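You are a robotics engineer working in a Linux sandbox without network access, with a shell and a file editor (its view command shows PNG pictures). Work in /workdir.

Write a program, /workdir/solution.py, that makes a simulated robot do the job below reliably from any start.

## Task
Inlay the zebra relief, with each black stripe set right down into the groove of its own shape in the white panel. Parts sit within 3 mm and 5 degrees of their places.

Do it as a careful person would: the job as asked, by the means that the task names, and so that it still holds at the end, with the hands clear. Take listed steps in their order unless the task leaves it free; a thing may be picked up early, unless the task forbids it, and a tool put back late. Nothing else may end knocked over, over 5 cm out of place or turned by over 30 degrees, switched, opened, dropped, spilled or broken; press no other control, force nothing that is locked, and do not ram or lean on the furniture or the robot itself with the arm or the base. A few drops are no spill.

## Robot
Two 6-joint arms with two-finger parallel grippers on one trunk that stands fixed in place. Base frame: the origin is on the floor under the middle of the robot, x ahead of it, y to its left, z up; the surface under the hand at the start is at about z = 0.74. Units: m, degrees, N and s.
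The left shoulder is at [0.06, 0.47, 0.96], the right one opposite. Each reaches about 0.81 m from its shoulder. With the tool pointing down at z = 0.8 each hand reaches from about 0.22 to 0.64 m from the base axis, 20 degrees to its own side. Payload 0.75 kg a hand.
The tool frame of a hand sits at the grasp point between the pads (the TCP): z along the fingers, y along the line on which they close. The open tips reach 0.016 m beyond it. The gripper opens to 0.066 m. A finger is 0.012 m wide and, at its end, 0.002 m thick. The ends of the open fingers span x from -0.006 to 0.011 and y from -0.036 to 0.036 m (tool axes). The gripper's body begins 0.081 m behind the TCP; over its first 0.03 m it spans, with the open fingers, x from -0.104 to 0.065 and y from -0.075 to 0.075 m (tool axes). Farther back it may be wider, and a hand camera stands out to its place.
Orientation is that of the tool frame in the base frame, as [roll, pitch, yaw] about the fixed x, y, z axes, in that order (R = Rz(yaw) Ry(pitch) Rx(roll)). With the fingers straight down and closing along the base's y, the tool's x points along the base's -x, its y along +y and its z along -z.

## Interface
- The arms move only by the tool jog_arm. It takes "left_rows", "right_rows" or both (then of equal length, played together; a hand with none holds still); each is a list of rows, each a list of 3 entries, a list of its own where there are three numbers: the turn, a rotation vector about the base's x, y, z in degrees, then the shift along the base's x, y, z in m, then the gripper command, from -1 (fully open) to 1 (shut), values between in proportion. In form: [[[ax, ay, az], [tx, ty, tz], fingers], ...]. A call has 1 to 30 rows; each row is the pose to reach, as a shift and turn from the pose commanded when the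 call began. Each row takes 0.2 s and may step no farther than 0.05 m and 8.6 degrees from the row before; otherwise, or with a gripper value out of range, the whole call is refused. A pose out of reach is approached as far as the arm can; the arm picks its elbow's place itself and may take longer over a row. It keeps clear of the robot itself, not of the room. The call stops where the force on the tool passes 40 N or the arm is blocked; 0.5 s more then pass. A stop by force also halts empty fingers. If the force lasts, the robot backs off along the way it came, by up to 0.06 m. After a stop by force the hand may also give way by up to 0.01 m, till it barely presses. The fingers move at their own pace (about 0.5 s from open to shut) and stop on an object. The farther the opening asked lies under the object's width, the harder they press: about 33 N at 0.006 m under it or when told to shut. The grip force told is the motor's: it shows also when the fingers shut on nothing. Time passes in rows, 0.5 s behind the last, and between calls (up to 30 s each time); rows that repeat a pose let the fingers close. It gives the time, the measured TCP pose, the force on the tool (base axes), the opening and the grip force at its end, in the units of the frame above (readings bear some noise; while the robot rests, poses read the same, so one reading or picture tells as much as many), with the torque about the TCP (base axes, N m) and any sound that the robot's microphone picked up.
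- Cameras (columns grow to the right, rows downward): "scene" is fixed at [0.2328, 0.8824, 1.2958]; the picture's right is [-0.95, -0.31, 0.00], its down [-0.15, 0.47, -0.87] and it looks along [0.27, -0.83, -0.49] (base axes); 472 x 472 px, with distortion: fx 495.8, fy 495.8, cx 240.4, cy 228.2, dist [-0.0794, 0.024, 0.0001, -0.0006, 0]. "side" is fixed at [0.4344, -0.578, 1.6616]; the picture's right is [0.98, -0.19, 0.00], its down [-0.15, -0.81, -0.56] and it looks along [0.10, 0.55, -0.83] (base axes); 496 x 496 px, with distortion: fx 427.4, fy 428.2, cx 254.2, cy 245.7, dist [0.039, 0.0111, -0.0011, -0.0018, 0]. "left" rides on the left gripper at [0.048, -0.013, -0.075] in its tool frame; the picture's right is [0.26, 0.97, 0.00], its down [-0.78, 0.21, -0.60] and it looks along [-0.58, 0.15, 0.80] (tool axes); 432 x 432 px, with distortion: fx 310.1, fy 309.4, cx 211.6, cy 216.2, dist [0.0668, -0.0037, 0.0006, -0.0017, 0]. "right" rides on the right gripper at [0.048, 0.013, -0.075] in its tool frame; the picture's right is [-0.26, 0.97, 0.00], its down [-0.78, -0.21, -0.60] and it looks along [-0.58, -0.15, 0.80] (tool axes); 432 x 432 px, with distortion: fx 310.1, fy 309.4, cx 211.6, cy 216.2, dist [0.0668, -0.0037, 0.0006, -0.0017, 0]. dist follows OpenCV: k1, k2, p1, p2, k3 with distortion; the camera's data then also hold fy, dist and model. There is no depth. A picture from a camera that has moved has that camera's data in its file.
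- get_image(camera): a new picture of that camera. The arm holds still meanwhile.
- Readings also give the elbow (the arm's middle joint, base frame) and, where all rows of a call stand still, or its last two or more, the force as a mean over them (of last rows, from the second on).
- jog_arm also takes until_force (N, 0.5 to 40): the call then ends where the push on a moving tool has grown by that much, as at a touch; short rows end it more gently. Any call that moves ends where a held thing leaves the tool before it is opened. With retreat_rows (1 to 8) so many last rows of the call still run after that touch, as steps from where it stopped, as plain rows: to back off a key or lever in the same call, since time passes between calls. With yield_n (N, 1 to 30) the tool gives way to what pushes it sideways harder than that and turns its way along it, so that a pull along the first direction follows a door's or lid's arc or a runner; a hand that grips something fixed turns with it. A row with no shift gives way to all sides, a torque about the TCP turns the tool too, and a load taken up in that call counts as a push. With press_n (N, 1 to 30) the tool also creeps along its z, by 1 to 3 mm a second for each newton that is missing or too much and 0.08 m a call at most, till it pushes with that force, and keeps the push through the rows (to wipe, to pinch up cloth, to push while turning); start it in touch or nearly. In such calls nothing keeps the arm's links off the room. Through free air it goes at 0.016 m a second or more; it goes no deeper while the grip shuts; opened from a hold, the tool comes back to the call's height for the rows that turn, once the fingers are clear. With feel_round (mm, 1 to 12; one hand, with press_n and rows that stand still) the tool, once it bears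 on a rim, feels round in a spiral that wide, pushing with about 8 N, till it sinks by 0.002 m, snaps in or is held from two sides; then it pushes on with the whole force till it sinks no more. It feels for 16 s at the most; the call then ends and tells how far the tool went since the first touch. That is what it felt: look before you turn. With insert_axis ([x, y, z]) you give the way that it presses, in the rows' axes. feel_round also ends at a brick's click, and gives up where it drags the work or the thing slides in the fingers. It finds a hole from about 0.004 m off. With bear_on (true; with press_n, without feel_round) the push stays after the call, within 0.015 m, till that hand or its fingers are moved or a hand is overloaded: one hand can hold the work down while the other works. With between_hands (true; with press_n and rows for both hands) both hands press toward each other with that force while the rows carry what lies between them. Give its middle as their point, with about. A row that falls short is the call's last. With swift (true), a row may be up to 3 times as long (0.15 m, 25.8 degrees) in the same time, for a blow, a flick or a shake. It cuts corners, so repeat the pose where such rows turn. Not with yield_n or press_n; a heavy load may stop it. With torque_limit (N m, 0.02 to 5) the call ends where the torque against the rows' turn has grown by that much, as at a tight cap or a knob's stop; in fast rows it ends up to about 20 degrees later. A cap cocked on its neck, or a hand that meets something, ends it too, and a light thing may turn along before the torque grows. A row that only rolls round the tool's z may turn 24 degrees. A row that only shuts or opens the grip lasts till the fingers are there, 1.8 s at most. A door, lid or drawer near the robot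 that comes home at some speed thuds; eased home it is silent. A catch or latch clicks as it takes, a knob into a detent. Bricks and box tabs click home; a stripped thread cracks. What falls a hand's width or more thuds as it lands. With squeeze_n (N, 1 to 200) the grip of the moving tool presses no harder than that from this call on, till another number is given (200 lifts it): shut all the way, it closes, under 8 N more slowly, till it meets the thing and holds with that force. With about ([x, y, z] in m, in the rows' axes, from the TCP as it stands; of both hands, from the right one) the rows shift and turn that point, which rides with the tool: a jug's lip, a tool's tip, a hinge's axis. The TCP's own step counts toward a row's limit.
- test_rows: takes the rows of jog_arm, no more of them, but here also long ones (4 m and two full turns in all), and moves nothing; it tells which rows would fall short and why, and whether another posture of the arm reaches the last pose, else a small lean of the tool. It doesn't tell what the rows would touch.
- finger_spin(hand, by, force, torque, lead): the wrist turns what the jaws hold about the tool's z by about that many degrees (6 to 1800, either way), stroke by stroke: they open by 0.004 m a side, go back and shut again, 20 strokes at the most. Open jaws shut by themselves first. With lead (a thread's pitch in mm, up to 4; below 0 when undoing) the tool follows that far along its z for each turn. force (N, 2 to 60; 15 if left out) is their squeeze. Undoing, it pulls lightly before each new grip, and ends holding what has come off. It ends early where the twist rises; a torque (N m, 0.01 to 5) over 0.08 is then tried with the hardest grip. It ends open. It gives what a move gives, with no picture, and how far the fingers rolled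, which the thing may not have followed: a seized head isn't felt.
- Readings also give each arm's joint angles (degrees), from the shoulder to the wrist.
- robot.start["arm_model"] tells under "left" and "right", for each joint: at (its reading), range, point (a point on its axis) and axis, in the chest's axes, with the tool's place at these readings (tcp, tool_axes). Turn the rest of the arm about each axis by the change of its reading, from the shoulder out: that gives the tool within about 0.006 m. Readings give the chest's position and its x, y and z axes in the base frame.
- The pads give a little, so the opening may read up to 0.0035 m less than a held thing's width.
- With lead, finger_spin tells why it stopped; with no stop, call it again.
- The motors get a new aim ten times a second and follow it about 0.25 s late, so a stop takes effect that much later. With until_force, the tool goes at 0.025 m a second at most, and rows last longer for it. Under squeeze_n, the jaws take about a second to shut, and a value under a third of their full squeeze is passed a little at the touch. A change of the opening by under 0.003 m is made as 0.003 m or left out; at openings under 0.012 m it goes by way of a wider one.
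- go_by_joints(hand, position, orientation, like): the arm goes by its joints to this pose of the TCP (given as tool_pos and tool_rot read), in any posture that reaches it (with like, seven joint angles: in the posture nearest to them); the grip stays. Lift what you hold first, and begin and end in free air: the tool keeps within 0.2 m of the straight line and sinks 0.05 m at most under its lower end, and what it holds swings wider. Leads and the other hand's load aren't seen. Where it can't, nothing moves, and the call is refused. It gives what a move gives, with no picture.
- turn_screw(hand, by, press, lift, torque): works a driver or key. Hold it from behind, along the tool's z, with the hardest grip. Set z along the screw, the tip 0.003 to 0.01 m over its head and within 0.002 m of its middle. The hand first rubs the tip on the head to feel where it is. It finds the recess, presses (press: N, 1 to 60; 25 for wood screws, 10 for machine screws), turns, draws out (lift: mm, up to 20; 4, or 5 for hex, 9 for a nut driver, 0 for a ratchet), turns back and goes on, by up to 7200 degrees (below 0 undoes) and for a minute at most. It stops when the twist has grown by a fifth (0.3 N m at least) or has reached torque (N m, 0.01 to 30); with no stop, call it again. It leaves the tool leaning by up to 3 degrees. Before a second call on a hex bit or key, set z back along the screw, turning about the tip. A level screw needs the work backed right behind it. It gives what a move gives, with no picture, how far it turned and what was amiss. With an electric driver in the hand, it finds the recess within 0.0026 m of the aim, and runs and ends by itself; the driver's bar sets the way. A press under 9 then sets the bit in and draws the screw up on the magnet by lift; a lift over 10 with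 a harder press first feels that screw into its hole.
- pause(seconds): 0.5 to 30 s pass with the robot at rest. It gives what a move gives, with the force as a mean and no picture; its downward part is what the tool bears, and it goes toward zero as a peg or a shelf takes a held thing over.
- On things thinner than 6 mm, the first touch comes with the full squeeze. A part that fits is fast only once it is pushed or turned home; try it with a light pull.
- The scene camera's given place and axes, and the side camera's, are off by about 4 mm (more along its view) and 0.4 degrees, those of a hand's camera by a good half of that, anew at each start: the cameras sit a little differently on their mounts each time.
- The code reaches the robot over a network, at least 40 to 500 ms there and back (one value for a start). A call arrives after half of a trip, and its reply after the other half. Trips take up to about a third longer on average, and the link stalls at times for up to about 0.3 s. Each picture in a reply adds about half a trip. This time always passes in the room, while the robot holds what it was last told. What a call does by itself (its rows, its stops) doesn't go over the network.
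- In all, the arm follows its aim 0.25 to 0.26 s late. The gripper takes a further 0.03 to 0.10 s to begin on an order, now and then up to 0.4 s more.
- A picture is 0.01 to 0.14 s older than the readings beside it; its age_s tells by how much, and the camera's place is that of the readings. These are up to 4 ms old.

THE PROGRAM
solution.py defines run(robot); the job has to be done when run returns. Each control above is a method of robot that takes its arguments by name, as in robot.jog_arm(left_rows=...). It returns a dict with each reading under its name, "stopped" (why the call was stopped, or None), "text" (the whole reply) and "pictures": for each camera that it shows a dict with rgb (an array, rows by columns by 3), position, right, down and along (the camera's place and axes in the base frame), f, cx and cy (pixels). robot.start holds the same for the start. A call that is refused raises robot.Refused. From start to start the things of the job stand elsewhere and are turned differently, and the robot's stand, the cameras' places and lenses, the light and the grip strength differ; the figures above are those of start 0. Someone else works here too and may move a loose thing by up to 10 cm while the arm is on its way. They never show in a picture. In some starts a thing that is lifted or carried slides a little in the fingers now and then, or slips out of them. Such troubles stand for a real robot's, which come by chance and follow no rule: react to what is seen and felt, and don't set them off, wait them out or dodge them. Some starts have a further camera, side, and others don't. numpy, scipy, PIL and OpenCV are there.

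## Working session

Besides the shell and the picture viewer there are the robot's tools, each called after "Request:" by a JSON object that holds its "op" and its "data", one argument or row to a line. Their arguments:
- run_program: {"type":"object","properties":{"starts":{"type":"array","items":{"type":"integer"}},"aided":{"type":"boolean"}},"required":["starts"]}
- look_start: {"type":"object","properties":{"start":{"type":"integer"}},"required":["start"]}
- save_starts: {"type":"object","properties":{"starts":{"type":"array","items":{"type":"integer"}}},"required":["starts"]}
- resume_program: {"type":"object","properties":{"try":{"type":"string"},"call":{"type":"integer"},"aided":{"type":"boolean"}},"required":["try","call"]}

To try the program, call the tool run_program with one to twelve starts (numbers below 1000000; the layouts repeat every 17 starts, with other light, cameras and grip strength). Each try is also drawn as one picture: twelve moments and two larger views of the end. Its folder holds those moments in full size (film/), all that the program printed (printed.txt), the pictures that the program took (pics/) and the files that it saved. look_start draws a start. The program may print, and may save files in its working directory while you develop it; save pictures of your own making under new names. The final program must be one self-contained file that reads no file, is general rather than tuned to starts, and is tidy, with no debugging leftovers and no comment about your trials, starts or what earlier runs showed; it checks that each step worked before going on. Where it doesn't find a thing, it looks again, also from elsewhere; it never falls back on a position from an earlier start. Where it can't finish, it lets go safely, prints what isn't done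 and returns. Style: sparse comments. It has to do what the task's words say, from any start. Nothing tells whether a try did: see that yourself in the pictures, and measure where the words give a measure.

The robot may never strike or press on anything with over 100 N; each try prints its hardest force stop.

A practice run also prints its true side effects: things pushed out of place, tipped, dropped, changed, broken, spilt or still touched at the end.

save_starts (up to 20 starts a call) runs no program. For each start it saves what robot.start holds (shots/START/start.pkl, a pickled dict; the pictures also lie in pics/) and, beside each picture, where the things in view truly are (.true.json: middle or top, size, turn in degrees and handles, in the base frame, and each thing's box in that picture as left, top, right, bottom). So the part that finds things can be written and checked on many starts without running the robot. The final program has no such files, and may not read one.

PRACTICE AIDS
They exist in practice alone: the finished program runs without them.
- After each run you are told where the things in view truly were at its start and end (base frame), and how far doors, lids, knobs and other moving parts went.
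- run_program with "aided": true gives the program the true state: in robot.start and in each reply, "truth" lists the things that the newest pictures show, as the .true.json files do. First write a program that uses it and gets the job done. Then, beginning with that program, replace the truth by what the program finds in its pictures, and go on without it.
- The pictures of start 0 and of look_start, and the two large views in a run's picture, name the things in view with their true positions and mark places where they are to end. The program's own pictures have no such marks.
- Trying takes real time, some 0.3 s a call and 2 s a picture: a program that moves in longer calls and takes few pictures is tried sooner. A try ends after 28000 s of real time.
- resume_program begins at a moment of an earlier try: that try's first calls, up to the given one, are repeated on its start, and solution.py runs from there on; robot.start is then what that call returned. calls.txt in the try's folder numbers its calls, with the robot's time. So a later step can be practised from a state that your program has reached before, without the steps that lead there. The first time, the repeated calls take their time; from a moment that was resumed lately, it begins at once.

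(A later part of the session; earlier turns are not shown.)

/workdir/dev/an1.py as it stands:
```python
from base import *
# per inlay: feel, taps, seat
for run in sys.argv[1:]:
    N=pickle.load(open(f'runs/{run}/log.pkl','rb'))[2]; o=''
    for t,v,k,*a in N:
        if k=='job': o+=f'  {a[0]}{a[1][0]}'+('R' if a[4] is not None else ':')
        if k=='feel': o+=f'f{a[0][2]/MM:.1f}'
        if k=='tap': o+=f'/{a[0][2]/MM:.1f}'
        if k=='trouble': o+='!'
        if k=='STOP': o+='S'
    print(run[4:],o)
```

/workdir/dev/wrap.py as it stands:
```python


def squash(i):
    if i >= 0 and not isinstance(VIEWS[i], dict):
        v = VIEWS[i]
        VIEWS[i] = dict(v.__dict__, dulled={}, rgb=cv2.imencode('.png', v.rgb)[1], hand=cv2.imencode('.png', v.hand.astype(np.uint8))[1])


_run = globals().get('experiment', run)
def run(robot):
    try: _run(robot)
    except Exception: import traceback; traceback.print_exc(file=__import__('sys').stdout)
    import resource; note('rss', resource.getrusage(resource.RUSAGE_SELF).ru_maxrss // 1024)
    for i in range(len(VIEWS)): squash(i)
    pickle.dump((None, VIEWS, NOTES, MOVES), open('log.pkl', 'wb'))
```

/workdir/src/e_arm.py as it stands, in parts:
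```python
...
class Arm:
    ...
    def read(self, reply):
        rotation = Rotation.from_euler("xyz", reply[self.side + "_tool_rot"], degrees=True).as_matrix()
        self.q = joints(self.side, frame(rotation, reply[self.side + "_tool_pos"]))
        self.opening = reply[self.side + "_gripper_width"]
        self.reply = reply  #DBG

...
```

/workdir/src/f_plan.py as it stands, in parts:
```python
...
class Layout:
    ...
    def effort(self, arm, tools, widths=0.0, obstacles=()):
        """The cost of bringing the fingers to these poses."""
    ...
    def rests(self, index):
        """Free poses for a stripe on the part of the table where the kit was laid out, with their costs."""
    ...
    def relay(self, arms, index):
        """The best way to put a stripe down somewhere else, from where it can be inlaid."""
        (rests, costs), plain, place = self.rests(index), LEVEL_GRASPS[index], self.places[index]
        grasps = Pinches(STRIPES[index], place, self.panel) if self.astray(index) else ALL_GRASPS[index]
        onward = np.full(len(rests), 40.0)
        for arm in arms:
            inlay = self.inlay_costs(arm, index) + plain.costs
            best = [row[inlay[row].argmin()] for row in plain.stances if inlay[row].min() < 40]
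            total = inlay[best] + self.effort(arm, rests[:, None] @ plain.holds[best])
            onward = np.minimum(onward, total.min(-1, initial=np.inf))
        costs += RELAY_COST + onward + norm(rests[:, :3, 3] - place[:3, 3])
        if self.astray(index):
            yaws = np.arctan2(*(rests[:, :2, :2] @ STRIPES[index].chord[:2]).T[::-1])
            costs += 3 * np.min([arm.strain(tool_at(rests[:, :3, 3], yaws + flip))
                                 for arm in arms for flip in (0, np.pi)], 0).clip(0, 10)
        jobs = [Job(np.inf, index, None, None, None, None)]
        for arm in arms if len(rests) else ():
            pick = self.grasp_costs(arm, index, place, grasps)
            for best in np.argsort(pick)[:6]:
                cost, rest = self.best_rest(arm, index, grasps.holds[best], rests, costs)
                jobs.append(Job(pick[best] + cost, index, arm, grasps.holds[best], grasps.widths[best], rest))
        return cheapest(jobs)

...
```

```bash
cd /workdir; python - <<'E'
p='src/f_plan.py'; s=open(p).read()
s=s.replace('''            best = [row[inlay[row].argmin()] for row in plain.stances if inlay[row].min() < 40]
            total = inlay[best] + self.effort(arm, rests[:, None] @ plain.holds[best])
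            onward = np.minimum(onward, total.min(-1, initial=np.inf))
''','''            for best in (row[inlay[row].argmin()] for row in plain.stances if inlay[row].min() < 40):
                onward = np.minimum(onward, inlay[best] + self.effort(arm, rests @ plain.holds[best]))
''')
open(p,'w').write(s)
E
python - <<'E'
import os,sys,resource; os.chdir('/workdir'); sys.path.insert(0,'dev')
r=lambda:resource.getrusage(resource.RUSAGE_SELF).ru_maxrss//1024
sys.argv=['x','6','16']; exec(open('dev/pl2.py').read()); print(r())
E
python dev/an1.py 021_start200 021_start201 021_start202 021_start205 021_start208 | cut -c1-250; cat dev/notes.py
```

```text
6 x0.30: B10l6->(0.48,0.25) 3l7->(0.58,0.35) 2r14t8->(0.34,-0.17) 2
16 x0.31: B10l7->(0.47,0.40) 0l6 2r18/24t-8->(0.35,-0.16) 11r6/30 2
134
start200   7lR  4rR  0l:f-0.9/-0.2  1l:f0.3/4.7/3.1/0.7  3l:f-0.4/1.8/1.6/1.8f0.2/5.3/1.1  4r:f0.1/0.4  2rR  2l:f0.6/0.1  7l:f-0.6/0.4  6r:f1.3/-0.1  5r:f1.6/1.4  8l:f-0.3/2.3/2.5/2.4f-0.3/0.2  9l:f-0.2/2.0/0.3  11r:f1.3/3.7/0.2  10r:f0.6/4.8/5.0/0.1
start201   10lR  1l:f0.4/4.9/0.2  0l:f0.2/0.6  4r:f-0.0/0.5  3l:f1.3/2.8/3.7/0.1!  3lR  3l:f-0.2/1.2  2rR  2r:f-0.0/5.4/0.3  7l:f-0.2/0.4  6r:f-1.0/0.4  8l:f0.0/0.0  5r:f0.1/-0.2  9l:f0.6/0.2  10l:f-0.1/2.1/0.9  12r:f-0.3/0.4  11r:f0.1/4.1/5.1/0.1
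start202   7lR  0l:f-0.6/4.5/4.4/-0.0  1l:f4.4/0.9  3l:f0.2/1.2  4r:f0.2/2.5/2.0/5.4f-0.3/-0.2  2rR  2l:f0.3/0.1  7l:f0.4/1.6/1.8/1.6f0.4/-0.3  8l:S!  8lR  8l:f0.2/0.3  5r:S!  5rR  5l:f-0.3/2.9/2.9/5.1f0.4/5.0/2.7/2.2f0.1/4.5/2.8/2.8  6rR  6r:f-0.2/0
start205   0l:f-0.1/0.3  1l:f0.2/0.2  3l:f-0.1/0.4  2rR  2l:f0.4/0.3  4r:f0.8/3.6/-0.0  7l:f-0.1/0.7!  7lR  7l:f-0.3/1.7/1.3  8l:f0.6/0.0  6r:f0.2/2.5/3.9/3.4f2.1/1.2!  6lR  6l:f0.1/4.2/0.3  5rR  5l:f0.8/3.6/5.5/4.5f0.0/3.5/4.6/0.2  9l:f0.1/4.2/0.1  
start208   0l:f-0.5/4.7/0.6  1l:f0.7/-0.5  3l:f-0.2/0.6  2rR  2l:f-0.1/2.0/1.6/4.4f0.1/-0.0  4l:f0.1/0.3  7l:f-0.3/4.6/2.9/1.7f0.8/-0.1  6r:f0.4/0.3  5rR  5l:f-0.2/0.5  8lR  8l:f0.0/3.8/2.4/2.4f-0.8/0.7  9l:f-0.2/2.1/1.1  10r:f1.2/2.2/2.1/2.0f0.3/3.8
import sys,pickle,numpy as np
np.set_printoptions(suppress=True,linewidth=220,precision=1)
MM=.001; DEG=np.pi/180; U=np.array([DEG]*3+[MM]*3)
def f(v): return ' '.join(f'{x:.1f}' for x in np.ravel(v))
def xy(T): return f"({T[0,3]:.3f},{T[1,3]:.3f},{T[2,3]:.3f},{np.arctan2(T[1,0],T[0,0])/DEG:.0f})"
def fmt(n):
    t,v,k,*a=n
    if k=='cal': s=f'{a[0]} n{a[1]} miss {a[2]:.2f} seat {f(a[3][9:12]/MM)}'
    elif k=='found': s=' '.join(f'{i}:{q}'+(xy(T) if len(a[0])<4 else '') for i,(q,T) in sorted(a[0].items()))
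    elif k=='fallen': s=f'{a[0]} '+(f'q{a[1][0]:.2f} n{a[1][1]} {xy(a[1][2])} tilt {np.arccos(a[1][2][2,2])/DEG:.0f}' if a[1] else 'none')
    elif k=='find_panel': s=f'n{a[0]} {a[1]:.2f} {xy(a[2])}'
    elif k=='track': s=f'{a[0]} n{a[1]} {a[2]:.2f} [{f(a[3]/U)}]'
    elif k=='in_hand': s=f'{a[0]} n{a[1]} {a[2]:.2f} q{a[3]:.2f} x{a[4]} [{f(a[5]/U)}]'
    elif k=='seat': s=f'{a[0]} n{a[1]} {a[2]:.2f} q{a[3]:.2f} z {a[4]/MM:.1f} {a[5]/MM:.1f} xy {a[6]/MM:.1f}'
    elif k=='sight': s=f'{a[0]} q{a[1]:.2f} [{f((a[2]/U)[2:])}]'
    elif k=='grasp': s=f'[{f(a[1]/MM)}] gap {a[2]/MM:.0f}'
    elif k=='shut': s=f'{a[1]/MM:.1f}/{a[2]/MM:.1f} [{f(a[3]/MM)}]'
    elif k=='feel': s=f'[{f(a[0]/MM)}]'
    elif k=='set_down': s=f'[{f(a[1]/MM)}]'
    elif k=='hover': s=f'[{f(a[0]/MM)}]'
    elif k=='tap': s=f'[{f(a[0]/MM)}] r[{f(a[1]/DEG)}] F{np.linalg.norm(a[2]):.0f}'
    elif k=='job': s=f'{a[0]} {a[1]} cost {a[2]:.1f} lean/tilt {f(a[3][1:]/DEG)} '+('' if a[4] is None else 'rest '+xy(a[4]))
    elif k in('shove0','shove1'): s=f'[{f(a[0]/MM)}] F[{f(a[1])}]'
    else: s=' '.join(f(x) if isinstance(x,np.ndarray) else (f'{x:.3f}' if isinstance(x,float) else str(x)) for x in a)
    return (f'\n{t:.0f}s v{v} ' if k in('job','cal','found','find_panel','trouble') else f' | v{v} ' if k in('track','sight','seat') else ' | ')+k+' '+s
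if __name__=='__main__':
    N=pickle.load(open(f'runs/{sys.argv[1]}/log.pkl','rb'))[2]
    t0,t1=(float(sys.argv[2]),float(sys.argv[3])) if len(sys.argv)>3 else (0,1e9)
    skip=set(sys.argv[4].split(',')) if len(sys.argv)>4 else set()
    print(''.join(fmt(n) for n in N if t0<=n[0]<=t1 and n[2] not in skip))
```

```bash
cd /workdir && ls && ls src dev && wc -l src/*.py && cat build.py
```

```text
build.py
dev
pics
runs
shots
solution.py
src
start0
view
dev:
an1.py
base.py
c1.pkl
c1.py
c2.py
crop.py
d1.py
d2.py
d3.py
dr1.py
dr2.py
dr3.py
eb1.py
eb2.py
eb3.py
f1.py
f2.py
f3.py
fake0.py
g1.py
h1.py
id1.py
id2.py
id3.py
id4.py
id5.py
id6.py
ih1.py
ih2.py
ih3.py
ih4.py
ih5.py
ih6.py
k1.pkl
k1.py
k2.py
k3.pkl
k3.py
k4.py
k5.py
kin.py
l1.py
l2.py
l3.py
lay.py
m1.py
m2.pkl
m2.py
m3.pkl
m3.py
m4.pkl
m4.py
m5.pkl
m5.py
mont.py
mv.py
notes.py
old_edges.txt
p1.py
p2.py
pl1.py
pl2.py
pl3.py
plot.py
poly.pkl
q1.py
reach.py
rect0.npy
ri1.py
ri2.py
s1.py
s2.py
s3.py
s4.py
s5.py
sc1.py
se1.py
sh1.pkl
sh1.py
sh2.pkl
sh2.py
show.py
si1.py
st1.py
st2.py
st3.py
sv1.py
t1.py
tp1.py
tp2.py
truth.py
v10.py
vis0.py
wrap.py
x2.py
x3.py
x4.py
x5.py
x6.py
x7.py
x8.py

src:
a_geom.py
b_kit.py
c_vision.py
d_kin.py
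e_arm.py
f_plan.py
g_eyes.py
h_work.py
lines.txt
   94 src/a_geom.py
  161 src/b_kit.py
  309 src/c_vision.py
   73 src/d_kin.py
  208 src/e_arm.py
  197 src/f_plan.py
  219 src/g_eyes.py
  298 src/h_work.py
 1559 total
import sys,glob
mode=sys.argv[1]; extra=sys.argv[2:]
files=sorted(glob.glob('src/[a-z]_*.py'))
s=''.join(open(f).read() for f in files)
if mode=='final':
    s=''.join(l for l in s.splitlines(True) if '#DBG' not in l)
else:
    s=s.replace('import cv2\n','import cv2, pickle, time\nLOG=[]\nimport numpy as np\nnp.set_printoptions(suppress=True,linewidth=200,precision=2)\n',1)
    s+=''.join(open(f).read() for f in extra+['dev/wrap.py'])
open('solution.py','w').write(s); compile(s,'solution.py','exec'); print(len(s.splitlines()),'lines')
```

```bash
cd /workdir && cat src/a_geom.py src/b_kit.py src/c_vision.py
```

```text
from collections import Counter, namedtuple
from itertools import product

import cv2
import numpy as np
from scipy import ndimage, optimize
from scipy.spatial import cKDTree
from scipy.spatial.transform import Rotation

MM = 0.001
DEG = np.pi / 180
UP = np.array([0.0, 0.0, 1.0])
TABLE = 0.74
CRUISE = TABLE + 0.065
MOVES, VIEWS, QUALITY, NOTES = [], [], {}, []  #DBG
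def note(*a): NOTES.append((MOVES[-1][-1] if MOVES else 0, len(VIEWS), *a))  #DBG


# ---------------------------------------------------------------- geometry

def frame(R=np.eye(3), p=(0, 0, 0)):
    R, p = np.asarray(R, float), np.asarray(p, float)
    T = np.zeros(np.broadcast_shapes(R.shape[:-2], p.shape[:-1]) + (4, 4))
    T[..., :3, :3], T[..., :3, 3], T[..., 3, 3] = R, p, 1
    return T


def shift(x=0.0, y=0.0, z=0.0):
    return frame(p=(x, y, z))


def turn(axis, angle):
    """Rotation (or rotations) about x, y or z, given as 0, 1 or 2."""
    angle = np.asarray(angle, float)
    T = np.zeros(angle.shape + (4, 4)) + np.eye(4)
    i, j = (axis + 1) % 3, (axis + 2) % 3
    T[..., i, i] = T[..., j, j] = np.cos(angle)
    T[..., j, i], T[..., i, j] = np.sin(angle), -np.sin(angle)
    return T


def flat(x, y, yaw, z):
    return shift(x, y, z) @ turn(2, yaw)


def level(T, z):
    return flat(*T[:2, 3], heading(T), z)


def inverse(T):
    R = np.swapaxes(T[..., :3, :3], -1, -2)
    return frame(R, -(R @ T[..., :3, 3:])[..., 0])


def apply(T, points):
    return points @ np.swapaxes(T[..., :3, :3], -1, -2) + T[..., None, :3, 3]


def twist(v):
    return frame(Rotation.from_rotvec(v[:3]).as_matrix(), v[3:])


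def untwist(T):
    return np.r_[Rotation.from_matrix(T[:3, :3]).as_rotvec(), T[:3, 3]]


def heading(T):
    return np.arctan2(T[1, 0], T[0, 0])


def norm(v):
    return np.linalg.norm(v, axis=-1)


def unit(v):
    return v / (norm(v)[..., None] + 1e-12)


def downward(position, yaw, lean=0.0, tilt=0.0):
    """Tool pointing down, its camera behind it as seen along yaw; lean swings the tips forward, tilt sideways."""
    return frame(p=position) @ turn(2, yaw) @ turn(0, tilt) @ turn(1, np.pi - np.asarray(lean))


def attitude(T):
    """Yaw, lean and tilt of a tool that points roughly down."""
    return np.array([np.arctan2(-T[0, 1], T[1, 1]), np.arctan2(-T[2, 0], -T[2, 2]), np.arctan2(T[2, 1], norm(T[:2, 1]))])


def wrapped(angle):
    return (angle + np.pi) % (2 * np.pi) - np.pi


def raised(T, height):
    return shift(z=height) @ T


# ---------------------------------------------------------------- the kit

# Centre lines of the grooves (x, y in mm from the middle of the panel's top), wide end first.
CENTRE_LINES = [
    [87.51, 126.09, 77.79, 121.58, 67.25, 120.33, 56.16, 123.91, 47.67, 127.65],
    [87.22, 91.75, 74.36, 87.66, 62.42, 85.15, 49.75, 85.80, 37.45, 88.76, 26.26, 94.33, 17.75, 103.58, 12.06,
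     114.86, 6.83, 126.45],
    [87.09, 55.90, 75.09, 52.89, 63.06, 50.48, 50.81, 50.44, 38.48, 52.80, 26.49, 53.99, 14.81, 50.83, 3.70,
     45.55],
    [87.02, 21.04, 74.44, 18.52, 62.95, 16.20, 51.92, 13.58, 40.67, 10.94, 29.42, 6.97, 20.00, -0.01, 13.01,
     -9.42, 8.28, -20.18, 6.65, -31.55, 6.24, -43.89],
    [60.10, -125.38, 55.14, -113.73, 50.08, -101.93, 46.38, -89.64, 43.70, -77.14, 42.27, -64.29, 43.49, -51.68,
     48.08, -39.74, 55.45, -29.24, 65.51, -21.60, 77.03, -17.64, 90.04, -14.24],
    [89.35, -55.45, 80.85, -64.01, 78.68, -75.69, 81.41, -87.51, 86.42, -98.56, 93.57, -108.56],
    [22.00, -125.41, 17.95, -116.54, 13.78, -105.34, 11.27, -93.85, 9.67, -83.91],
    [-28.23, 124.42, -24.41, 115.26, -21.10, 104.59, -20.71, 93.46, -21.74, 83.92],
    [-15.80, -125.34, -20.97, -112.86, -24.96, -100.94, -27.10, -88.19, -27.90, -75.03, -28.05, -62.43, -27.99,
     -50.34, -27.90, -38.16, -27.33, -25.58, -25.81, -12.87, -22.66, -0.66, -18.26, 12.14],
    [-63.89, 124.61, -57.48, 112.16, -53.74, 99.52, -54.82, 85.54, -55.07, 72.63, -49.57, 60.42, -42.07, 49.37],
    [-58.97, 15.12, -61.55, 3.43, -63.00, -8.16, -62.05, -19.95, -60.40, -31.42, -60.28, -43.06, -62.32, -54.49,
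     -65.18, -66.01],
    [-58.48, -125.63, -64.79, -114.04, -74.71, -105.82, -86.31, -99.75, -92.50, -88.37, -95.84, -75.82],
    [-91.44, 87.11, -89.57, 73.59, -89.03, 61.49, -90.59, 48.98, -92.82, 36.89, -94.25, 24.71, -94.95, 12.56,
     -95.40, 0.41, -95.84, -12.02],
]
PANEL_HALF = np.array([0.115, 0.150])
PANEL_TOP = TABLE + 0.022
DEPTH, PLAY = 5 * MM, 1.08 * MM


def ribs(index, inset=0.0):
    """Middles, cross directions and half widths of the sections along a groove, its rounded ends included."""
    line = np.reshape(CENTRE_LINES[index], (-1, 2)) * MM
    along = unit(np.gradient(line, axis=0))
    head, tail = np.array([5.68, 3.64]) * MM, np.array([3.01, 4.73]) * MM
    middle = np.vstack([line[0] - np.outer(head - inset * np.array([0.85, 0.45]), along[0]), line,
                        line[-1] + np.outer(tail - inset * np.array([0.25, 0.75]), along[-1])])
    across = np.pad(along, ((2, 2), (0, 0)), "edge")[:, ::-1] * [-1, 1]
    half = np.r_[3.87, 7.04, np.linspace(8.75, 5.68, len(line)), 4.51, 2.42] * MM
    return middle, across, half - inset * np.r_[1, 0.9, np.ones(len(line)), 0.85, 0.35]


def along_ring(corners, step):
    """Points along a counter-clockwise polygon, with their outward normals."""
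    points, normals = [], []
    for a, b in zip(corners, np.roll(corners, -1, 0)):
        n = max(1, round(norm(b - a) / step))
        points.append(a + np.outer((np.arange(n) + 0.5) / n, b - a))
        normals.append(np.tile(unit(b - a)[::-1] * [1, -1], (n, 1)))
    return np.vstack(points), np.vstack(normals)


def lifted(points, z=0.0):
    return np.c_[points, np.full(len(points), z)]


def groove(index):
    middle, across, half = ribs(index)
    return np.vstack([middle - half[:, None] * across, (middle + half[:, None] * across)[::-1]])


GROOVES = [groove(i) for i in range(len(CENTRE_LINES))]
BORDER = PANEL_HALF * [[1, 1], [-1, 1], [-1, -1], [1, -1]]


class Panel:
    """The edges of the panel's white top and the silhouettes of the inlaid stripes; normals point to the white."""
    glint, inverted = 0.0, 0.0

    def __init__(self, inlaid=None, without=None):
        self.inlaid = {index: pose for index, pose in (inlaid or {}).items() if index != without}
        rings = [along_ring(ring, 2.5 * MM) for index, ring in enumerate(GROOVES)
                 if index not in self.inlaid and index != without]
        self.points, self.normals = (lifted(np.vstack(part)) for part in zip(*rings, along_ring(BORDER[::-1], 4 * MM)))

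    def outline(self, view, pose):
        covered = view.draw([solid for i, T in self.inlaid.items() for solid in STRIPES[i].solids(pose @ T)])
        clear = ~view.at(covered, view.project(apply(pose, self.points - MM * self.normals)))
        parts = [(self.points[clear], np.cross(UP, self.normals[clear]), self.normals[clear])]
        for index, T in self.inlaid.items():
            points, tangents, normals = SUNKEN[index].outline(view, pose @ T, covered)
            parts.append((apply(T, points[::2]), tangents[::2] @ T[:3, :3].T, normals[::2] @ T[:3, :3].T))
        points, tangents, normals = map(np.vstack, zip(*parts))
        clear = ~view.at(covered, view.project(apply(pose, points + 2 * MM * normals)))
        return points[clear], tangents[clear], normals[clear]


class Stripe:
    """A stripe in the panel's axes, its underside at z = 0; its outline is its silhouette above `floor`."""
    glint, inverted = 1.6 * MM, 0.6

    def __init__(self, index, floor=-1.0):
        self.floor = floor
        middle, across, half = ribs(index, PLAY)
        top = np.r_[13, 16, np.linspace(18, 17.5, len(half) - 4), 16, 13] * MM
        dome = np.pad(np.linspace(4.9, 3.7, len(half) - 4), 2, "edge") * MM
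        ys = np.outer(half, [1, 1, 0.88, 0.55, 0, -0.55, -0.88, -1, -1])
        zs = np.pad(top[:, None] - np.outer(dome, [1, 0.5, 0.13, 0, 0.13, 0.5, 1]), ((0, 0), (1, 1)))
        self.centre = np.r_[np.average(middle[2:-2], 0, half[2:-2]), 0]
        self.line, self.half = lifted(middle) - self.centre, half
        self.sections = np.dstack([middle[:, None] + ys[..., None] * across[:, None], zs]) - self.centre
        self.corners, self.chord = self.sections.reshape(-1, 3), self.line[-1] - self.line[0]
        ring = np.vstack([self.sections[:, 0, :2], self.sections[::-1, -1, :2]])
        self.rim = lifted(along_ring(ring, 4 * MM)[0], 15 * MM)
        self.seat = shift(*self.centre[:2], -DEPTH)
        self.trace()

    def trace(self):
        v, w = self.sections, np.roll(self.sections, -1, 1)
        faces = unit(np.cross(v[1:] - w[:-1], v[:-1] - w[1:]))
        ends = [np.broadcast_to(unit(v[i].mean(0) * [1, 1, 0] - v[j].mean(0) * [1, 1, 0]), v[:1].shape)
                for i, j in ((0, 1), (-1, -2))]
        ringed = np.vstack([ends[0], faces, ends[1]])
        groups = [(v[:-1], v[1:], faces, np.roll(faces, 1, 1)), (v, w, ringed[1:], ringed[:-1])]
        a, b, left, right = (np.vstack([part.reshape(-1, 3) for part in parts]) for parts in zip(*groups))
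        count = np.ceil(norm(b - a) / (2.5 * MM)).astype(int)
        edge = np.repeat(np.arange(len(a)), count)
        share = np.concatenate([(np.arange(n) + 0.5) / n for n in count])
        self.points = a[edge] + share[:, None] * (b - a)[edge]
        self.tangents, self.faces = unit(b - a)[edge], np.stack([left[edge], right[edge]])

    def postures(self):
        """The stripe upright and rolled about its chord, each time resting on the origin."""
        for roll in np.arange(0, 360, 45) * DEG:
            pose = turn(0, roll) @ turn(2, -np.arctan2(self.chord[1], self.chord[0]))
            corners = apply(pose, self.corners)
            yield shift(*-corners[:, :2].mean(0), -corners[:, 2].min()) @ pose

    def solids(self, pose):
        placed = apply(pose, self.sections)
        return np.concatenate([placed[:-1], placed[1:]], 1)

    def outline(self, view, pose, covered=None):
        eye = (inverse(pose) @ view.pose)[:3, 3]
        facing = (self.faces * (eye - self.points)).sum(2) > 0
        rim = (facing[0] != facing[1]) & (self.points[:, 2] > self.floor)
        points, tangents, outward = self.points[rim], self.tangents[rim], self.faces[:, rim].sum(0)
        aside = unit(np.cross(tangents, eye - points))
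        aside *= np.sign((aside * outward).sum(1))[:, None]
        beside = points + aside * 1.5 * norm(eye - points)[:, None] / view.focal[0]
        covered = view.draw(self.solids(pose)) if covered is None else covered
        clear = ~view.at(covered, view.project(apply(pose, beside)))
        return points[clear], tangents[clear], aside[clear]


STRIPES = [Stripe(i) for i in range(len(GROOVES))]
SUNKEN = [Stripe(i, DEPTH + 2 * MM) for i in range(len(GROOVES))]

FINGER = np.array([[7.8, 0.4, 16], [-3.3, 0.4, 16], [7.8, 2.2, 16], [-3.3, 2.2, 16],
                   [22.5, 6.5, -52], [-21, 5.2, -55], [22, 32, -52], [-21, 32, -55]]) * MM
KNUCKLE = np.array([[x, y, z] for y in (7, 32)
                    for x, z in ((19, -38), (24.5, -44), (27, -52), (24, -60), (0, -65), (0, -38))]) * MM
BODY = np.array([[x, y, z] for z in (-81, -125) for x, y in
                 ((-104, -45), (-104, 45), (-45, -75), (-45, 75), (45, -75), (45, 75), (70, -45), (70, 45))]) * MM
TIP = np.array([2.3, 0, 16]) * MM


def fingers(opening, parts=(FINGER, KNUCKLE)):
    return [(part + [0, opening / 2, 0]) * [1, side, 1] for side in (1, -1) for part in parts]


# ---------------------------------------------------------------- vision

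BLEED = 0.2  # pixels by which blur lets the light eat into black edges, until it is measured


def sample(image, uv):
    if not uv.size:
        return np.zeros(uv.shape[:-1] + image.shape[2:])
    image = image.astype(np.float32, copy=False)
    return cv2.remap(image, uv.astype(np.float32), None, cv2.INTER_LINEAR, borderMode=cv2.BORDER_REPLICATE)


def camera_pose(picture):
    u, _, vt = np.linalg.svd(np.column_stack([picture["right"], picture["down"], picture["along"]]))
    return frame(u @ vt, picture["position"])


class View:
    def __init__(self, picture):
        self.rgb = np.ascontiguousarray(picture["rgb"], np.uint8)
        self.focal = np.array([picture["f"], picture.get("fy", picture["f"])])
        self.centre = np.array([picture["cx"], picture["cy"]])
        self.dist = np.array(picture.get("dist", np.zeros(5)), float)
        self.pose = camera_pose(picture)
        self.hand = np.zeros(self.rgb.shape[:2], bool)
        self.dulled, self.bleed = {}, BLEED

    def pixels(self, local):
        depth = np.maximum(local[..., 2], 2 * MM)
        x, y = local[..., 0] / depth, local[..., 1] / depth
        r = np.minimum(x * x + y * y, 1.5)
        k1, k2, p1, p2, k3 = self.dist
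        gain = 1 + r * (k1 + r * (k2 + r * k3))
        xy = np.clip(x * y, -1, 1)
        uv = np.stack([x * gain + 2 * p1 * xy + p2 * (r + 2 * np.minimum(x * x, r)),
                       y * gain + 2 * p2 * xy + p1 * (r + 2 * np.minimum(y * y, r))], -1)
        return np.clip(uv * self.focal + self.centre, -2e4, 2e4)

    def project(self, points):
        return self.pixels((points - self.pose[:3, 3]) @ self.pose[:3, :3])

    def inside(self, uv, margin=0):
        return ((uv >= margin) & (uv <= np.array(self.hand.shape[::-1]) - 1 - margin)).all(-1)

    def at(self, mask, uv):
        """The mask's values at these pixels; true beyond the picture."""
        ij = np.clip(np.round(uv).astype(int), 0, np.array(mask.shape[::-1]) - 1)
        return mask[ij[..., 1], ij[..., 0]] | ~self.inside(uv, 1)

    def worth(self, points):
        """How well points are shown: from near and from above."""
        ray = self.pose[:3, 3] - points
        return np.maximum(ray[..., 2], 0) ** 4 / norm(ray) ** 6 / 10

    def draw(self, solids, grow=0):
        """The pixels covered by convex solids, each given by its corners."""
        mask = np.zeros(self.hand.shape, np.uint8)
        for corners in solids:
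            hull = cv2.convexHull(np.round(self.project(corners) * 8).astype(np.int32))
            cv2.fillConvexPoly(mask, hull, 1, shift=3)
        return cv2.dilate(mask, disc(grow)) > 0

    def hiding(self, poses, grow):
        """The pixels covered by the hand or by stripes at these poses."""
        return self.hand | self.draw([solid for i, T in poses.items() for solid in STRIPES[i].solids(T)], grow)

    def edges(self, uv, normal, reach, glint, inverted):
        """How far along each normal the best step in colour lies, and whether there is one.

        Highlights up to the radius `glint` are ignored; a step from light to dark counts by the share `inverted`.
        """
        if glint not in self.dulled:
            self.dulled[glint] = cv2.morphologyEx(self.rgb, cv2.MORPH_OPEN, disc(glint))
        steps = np.arange(-np.ceil(reach) - 4, np.ceil(reach) + 4.1, 0.5)
        at, aside = uv[:, None] + steps[:, None] * normal[:, None], normal[:, None, ::-1] * [1, -1]
        image = self.dulled[glint].astype(np.float32)
        line = sum(sample(image, at + d * aside) for d in (-1.5, 0, 1.5)) / 3
        rise = line[:, 4:] - line[:, :-4]
        sharp = rise[:, 4:-4] - (rise[:, 8:] + rise[:, :-8]) / 2
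        strength = np.where((sharp * rise[:, 4:-4]).sum(-1) > 0, norm(sharp) / np.sqrt(3), 0)
        peak, light, steps = strength[:, 1:-1], line[:, 7:-7].mean(-1), steps[7:-7]
        score = np.where(sharp[:, 1:-1].sum(-1) > 0, 1, inverted) * np.sqrt(peak / (light + 25))
        score *= (peak >= strength[:, 2:]) & (peak > strength[:, :-2]) & (peak > 3 + 0.04 * light)
        rows, best = np.arange(len(uv)), (score * np.exp(-0.5 * (steps / reach) ** 2)).argmax(1)
        a, b, c = (strength[rows, best + i] for i in range(3))
        return steps[best] + 0.25 * (a - c) / np.minimum(a - 2 * b + c, -1e-6) + self.bleed, score[rows, best] > 0


class Fit:
    """The pose of a model whose outline lies on the edges in the views.

    `spread` tells how far it may stray from `guess`: turns about and shifts along its own axes.
    """

    def __init__(self, model, views, guess, spread, reaches, hidden=None):
        self.pose = guess
        hidden = hidden or [view.hand for view in views]
        prior = np.diag(1 / np.square(spread))
        for reach in reaches:
            parts = [self.measure(model, view, mask, reach) for view, mask in zip(views, hidden)]
            slope, offset, found, width, blur = (np.concatenate(part) for part in zip(*parts))
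            strayed, step = untwist(inverse(guess) @ self.pose), np.zeros(6)
            for _ in range(4):
                weight = found / (1 + ((offset - slope @ step) / width) ** 2) ** 2 / (2 * width) ** 2
                self.information = slope.T @ (slope * weight[:, None]) + prior
                step = np.linalg.solve(self.information, slope.T @ (weight * offset) - prior @ strayed)
            self.pose = self.pose @ twist(step)
        left = (offset - slope @ step)[found]
        misses, self.swell = np.abs(left) / blur[found], left[np.abs(left) < 1.5].sum() / (len(left) + 1)
        self.count = int((misses < 1.7).sum())
        self.share = self.count / max(len(found), 1)
        self.quality = np.exp(-0.5 * misses ** 2).sum() / (len(found) + 3)

    def measure(self, model, view, hidden, reach):
        points, tangents, outward = model.outline(view, self.pose)
        to_camera = inverse(view.pose) @ self.pose
        local = apply(to_camera, points)
        uv = view.pixels(local)
        slopes = np.stack([view.pixels(local + 1e-5 * axis) - uv for axis in to_camera[:3, :3].T], -1) / 1e-5
        normal = unit(np.einsum("nij,nj->ni", slopes, tangents))[:, ::-1] * [1, -1]
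        gradient = np.einsum("ni,nij->nj", normal, slopes)
        facing = np.sign((gradient * outward).sum(1))[:, None]
        normal, gradient = normal * facing, gradient * facing
        usable = view.inside(uv, 3) & ~view.at(hidden, uv + 2.5 * normal) & ~view.at(view.hand, uv)
        points, uv, normal, gradient = points[usable], uv[usable], normal[usable], gradient[usable]
        scale = view.focal[0] / max(np.median(local[usable, 2]), 0.05) if usable.any() else 0
        pixels = np.clip(reach * scale, 2, 30)
        offset, found = view.edges(uv, normal, pixels, round(model.glint * scale * (reach > 3 * MM)), model.inverted)
        width, blur = np.outer([pixels / 3, np.hypot(0.55, 0.2 * MM * scale)], np.ones(len(uv)))
        return np.c_[np.cross(points, gradient), gradient], offset, found, width, blur


def spread(tilt, yaw, slide, rise):
    return np.array([tilt * DEG, tilt * DEG, yaw * DEG, slide * MM, slide * MM, rise * MM])


def grid(x, y, z):
    return np.stack(np.broadcast_arrays(x[:, None], y[None], z), -1)


def relief(image, valid):
    blur = lambda a: cv2.GaussianBlur(a.astype(np.float32), (0, 0), 2.5)
    return (np.clip(image - blur(image * valid) / (blur(valid) + 1e-6), -0.3, 0.3) * valid).astype(np.float32)


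def panel_guesses(view, yaws, cell=4 * MM):
    """Likely poses of the panel, by matching its pattern against the picture seen from above."""
    xs, ys = np.arange(0.1, 0.9, cell), np.arange(-0.5, 0.6, cell)
    uv = view.project(grid(xs, ys, PANEL_TOP))
    valid = ~view.at(view.hand, uv)
    seen = relief(np.log(sample(view.rgb, uv)[..., 2] + 10), valid)
    half = int(norm(PANEL_HALF) / cell) + 3
    found = []
    for yaw in yaws:
        pattern = np.zeros((2 * half + 1,) * 2, np.uint8)
        for rings, value in (([BORDER], 255), (GROOVES, 0)):
            rings = [(ring @ turn(2, yaw)[:2, :2].T / cell + half)[:, ::-1] * 16 for ring in rings]
            cv2.fillPoly(pattern, [np.round(ring).astype(np.int32) for ring in rings], value, cv2.LINE_AA, 4)
        pattern = relief(pattern / 300, np.ones(pattern.shape))
        match = cv2.filter2D(seen, -1, pattern, borderType=cv2.BORDER_CONSTANT)
        i, j = np.unravel_index(match.argmax(), match.shape)
        found.append((match[i, j], flat(xs[i], ys[j], yaw, PANEL_TOP)))
    return [pose for _, pose in sorted(found, key=lambda f: -f[0])[:4]]


def track_panel(view, guess, model=Panel(), leeway=spread(4, 5, 20, 10)):
    fit = Fit(model, [view], guess, leeway, np.array([9, 9, 7, 7, 5, 5, 3, 2, 1, 0.6]) * MM)
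    fit.good = fit.count > 60 and fit.share > 0.7
    return fit


def find_panel(view, yaws, *how):
    return max((track_panel(view, guess, *how) for guess in panel_guesses(view, yaws)), key=lambda fit: fit.count)


def on_panel(panel, points, margin=0.0):
    return (np.abs(apply(inverse(panel), points)[..., :2]) < PANEL_HALF + margin).all(-1)


def disc(radius):
    return cv2.getStructuringElement(cv2.MORPH_ELLIPSE, (2 * radius + 1, 2 * radius + 1))


class Plan:
    """The views merged into a plan of the table: +1 where something narrow and black lies, -1 where not."""
    CELL, LIFT = 2.5 * MM, 9 * MM

    def __init__(self, views, panel, low=(0.1, -0.6), high=(0.85, 0.65)):
        self.points = grid(*(np.arange(a, b, self.CELL) for a, b in zip(low, high)), 0.0)
        self.points[..., 2] = np.where(on_panel(panel, self.points), PANEL_TOP, TABLE) + self.LIFT
        total, weights, top = 0.0, 0.02, on_panel(panel, self.points, -3 * MM)
        for view in views:
            uv = view.project(self.points)
            shown = ~view.at(view.hand, uv)
            light = cv2.morphologyEx(np.log(sample(view.rgb[..., :2].max(-1), uv) + 8), cv2.MORPH_OPEN, disc(1))
            framed = np.where(top & shown, light, light.max(where=top & shown, initial=0))
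            on_table, on_top = (cv2.morphologyEx(image, cv2.MORPH_BLACKHAT, disc(9)) for image in (light, framed))
            weight, depth = shown * view.worth(self.points), np.where(top, on_top - 1.3, on_table - 0.65)
            total, weights = total + weight * np.clip(depth / 0.3, -1, 1), weights + weight
        self.black = (total / weights).astype(np.float32)

    def footprint(self, index, pose, shape=None):
        """The cells under a stripe, on the plan or else on a patch of this shape around the origin."""
        mask = np.zeros(shape or self.black.shape, np.uint8)
        corner = -(np.array(shape) // 2) * self.CELL if shape else self.points[0, 0, :2]
        for solid in STRIPES[index].solids(pose):
            cells = np.round((solid[:, :2] - corner)[:, ::-1] / self.CELL * 16).astype(np.int32)
            cv2.fillConvexPoly(mask, cv2.convexHull(cells), 1, shift=4)
        return mask

    def claim(self, poses):
        """Takes the black of known stripes off the plan."""
        for index, pose in poses.items():
            self.black[cv2.dilate(self.footprint(index, pose), disc(1)) > 0] = -0.3

    def guesses(self, index, count, posture=np.eye(4)):
        """The poses at which a stripe's footprint covers the most black, with their scores."""
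        size, found, kept = 2 * int(norm(STRIPES[index].corners).max() / self.CELL) + 11, [], []
        for yaw in np.arange(0, 360, 6) * DEG:
            inner = self.footprint(index, turn(2, yaw) @ posture, (size, size))
            outer = cv2.dilate(inner, disc(3)) - cv2.dilate(inner, disc(1))
            match = cv2.filter2D(self.black, -1, inner / inner.sum() - outer / outer.sum()) / 2
            for i, j in np.argwhere((match > 0.3) & (match == cv2.dilate(match, disc(4)))):
                found.append((match[i, j], self.points[i, j], yaw))
        for score, point, yaw in sorted(found, key=lambda f: -f[0]):
            if len(kept) < count and all(norm(point - p) > 20 * MM or abs(wrapped(yaw - y)) > 1 for s, p, y in kept):
                kept.append((score, point, yaw))
        return [(score, flat(*point[:2], yaw, point[2] - self.LIFT) @ posture) for score, point, yaw in kept]


WIDE = np.array([12, 9, 7, 5, 3.5, 2.5, 1.5, 1, 0.7]) * MM


def fit_stripe(index, views, guess):
    """How well a stripe fits upright near a guess and its pose there, from the few views that show it best."""
    stripe = STRIPES[index]
    points, along = apply(guess, stripe.line + 9 * MM * UP), unit(stripe.chord) * 4 * MM
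    shown = np.array([(~view.at(view.hand, view.project(points))).mean() for view in views])
    worth = shown ** 4 * [view.worth(guess[:3, 3]) for view in views] + 1e-9
    chosen = [i for i in np.argsort(worth)[::-1][:3] if worth[i] >= 0.25 * worth.max()]

    def fit_from(start, reaches):
        fits = [Fit(stripe, [views[i]], start, spread(0.3, 8, 6, 0.5), reaches) for i in chosen]
        quality = np.array([fit.quality for fit in fits])
        return np.average(quality, weights=worth[chosen] ** 0.5), fits[np.argmax(quality ** 4 * worth[chosen])].pose

    best = fit_from(guess, WIDE)
    for start in (guess, best[1], best[1] @ shift(*along), best[1] @ shift(*-along)):
        if 0.4 < best[0] < 0.85:
            best = max(best, fit_from(start, WIDE[3:]), key=lambda fit: fit[0])
    return best


def fit_seated(index, views, seat, hidden):
    """A stripe's pose about its groove, be it right down, on the rim or up at one end."""
    stripe = SUNKEN[index]
    pitch = np.r_[np.cross(UP, stripe.chord) * DEPTH / norm(stripe.chord) ** 2, 0, 0, 0]
    starts = [seat, raised(seat, DEPTH), *(raised(seat, DEPTH / 2) @ twist(way * pitch) for way in (1, -1))]
    fits = []
    for start in starts:
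        fits.append(Fit(stripe, views, start, spread(3, 3, 2, 2), WIDE[4:], hidden))
        if fits[0].quality > 0.8:
            break
    fit = max(fits, key=lambda fit: fit.quality)
    fit.off = off = apply(inverse(seat) @ fit.pose, stripe.line) - stripe.line
    fit.good = fit.share > 0.72 and np.abs(off[:, 2]).max() < 1.8 * MM and norm(off[:, :2]).max() < 2.2 * MM
    return fit


def best_set(fits, plan):
    """Of fits (index, quality, pose), those that explain the most without sharing a stripe or a place."""
    if not fits:
        return {}
    gains = [(quality - 0.45) * norm(STRIPES[index].chord) for index, quality, _ in fits]
    cores = [cv2.erode(plan.footprint(index, pose), disc(1)).ravel() for index, _, pose in fits]
    shared = np.r_[np.unique(cores, axis=1).T, [[fit[0] == other[0] for fit in fits] for other in fits]]
    taken = optimize.milp(-np.array(gains), constraints=(shared, 0, 1), integrality=1, bounds=(0, 1)).x > 0.5
    QUALITY.update({f[0]: (f[1], fits) for f, take in zip(fits, taken) if take})  #DBG
    return {index: pose for (index, _, pose), take in zip(fits, taken) if take}


def identify(views, plan, wanted):
    """Poses of the wanted stripes that stand upright on the table; the long ones are claimed first."""
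    fits, left = [], set(wanted)
    for shortest in (0.1, 0.07, 0):
        batch = {index for index in left if norm(STRIPES[index].chord) > shortest}
        fits += [(index, *fit_stripe(index, views, guess)) for index in batch
                 for _, guess in plan.guesses(index, 8) if guess[2, 3] < TABLE + DEPTH]
        found, left = best_set([fit for fit in fits if fit[1] > 0.58], plan), left - batch
        plan.claim(found)
    return found


def any_guesses(plan, index):
    """Likely poses of a stripe that may have fallen, the likeliest first."""
    guesses = [guess for posture in STRIPES[index].postures() for guess in plan.guesses(index, 3, posture)]
    return [pose for _, pose in sorted(guesses, key=lambda guess: -guess[0])]


def fit_fallen(index, views, plan, hidden):
    """The pose of a stripe in any attitude, perhaps on top of others, that fits all the views; or else None."""
    fits = [Fit(STRIPES[index], views, raised(guess, lift), spread(20, 20, 8, 8), WIDE[1:], hidden)
            for guess in any_guesses(plan, index) for lift in ([0, 10 * MM] if guess[2, 3] > PANEL_TOP - MM else [0])]
    QUALITY['fallen'] = fits  #DBG
    fit = max(fits, key=lambda fit: (fit.quality - 0.4) * fit.count, default=None)
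    note('fallen', index, fit and (fit.quality, fit.count, fit.pose))  #DBG
    return fit.pose if fit and fit.quality > 0.5 and fit.count > 60 else None
```

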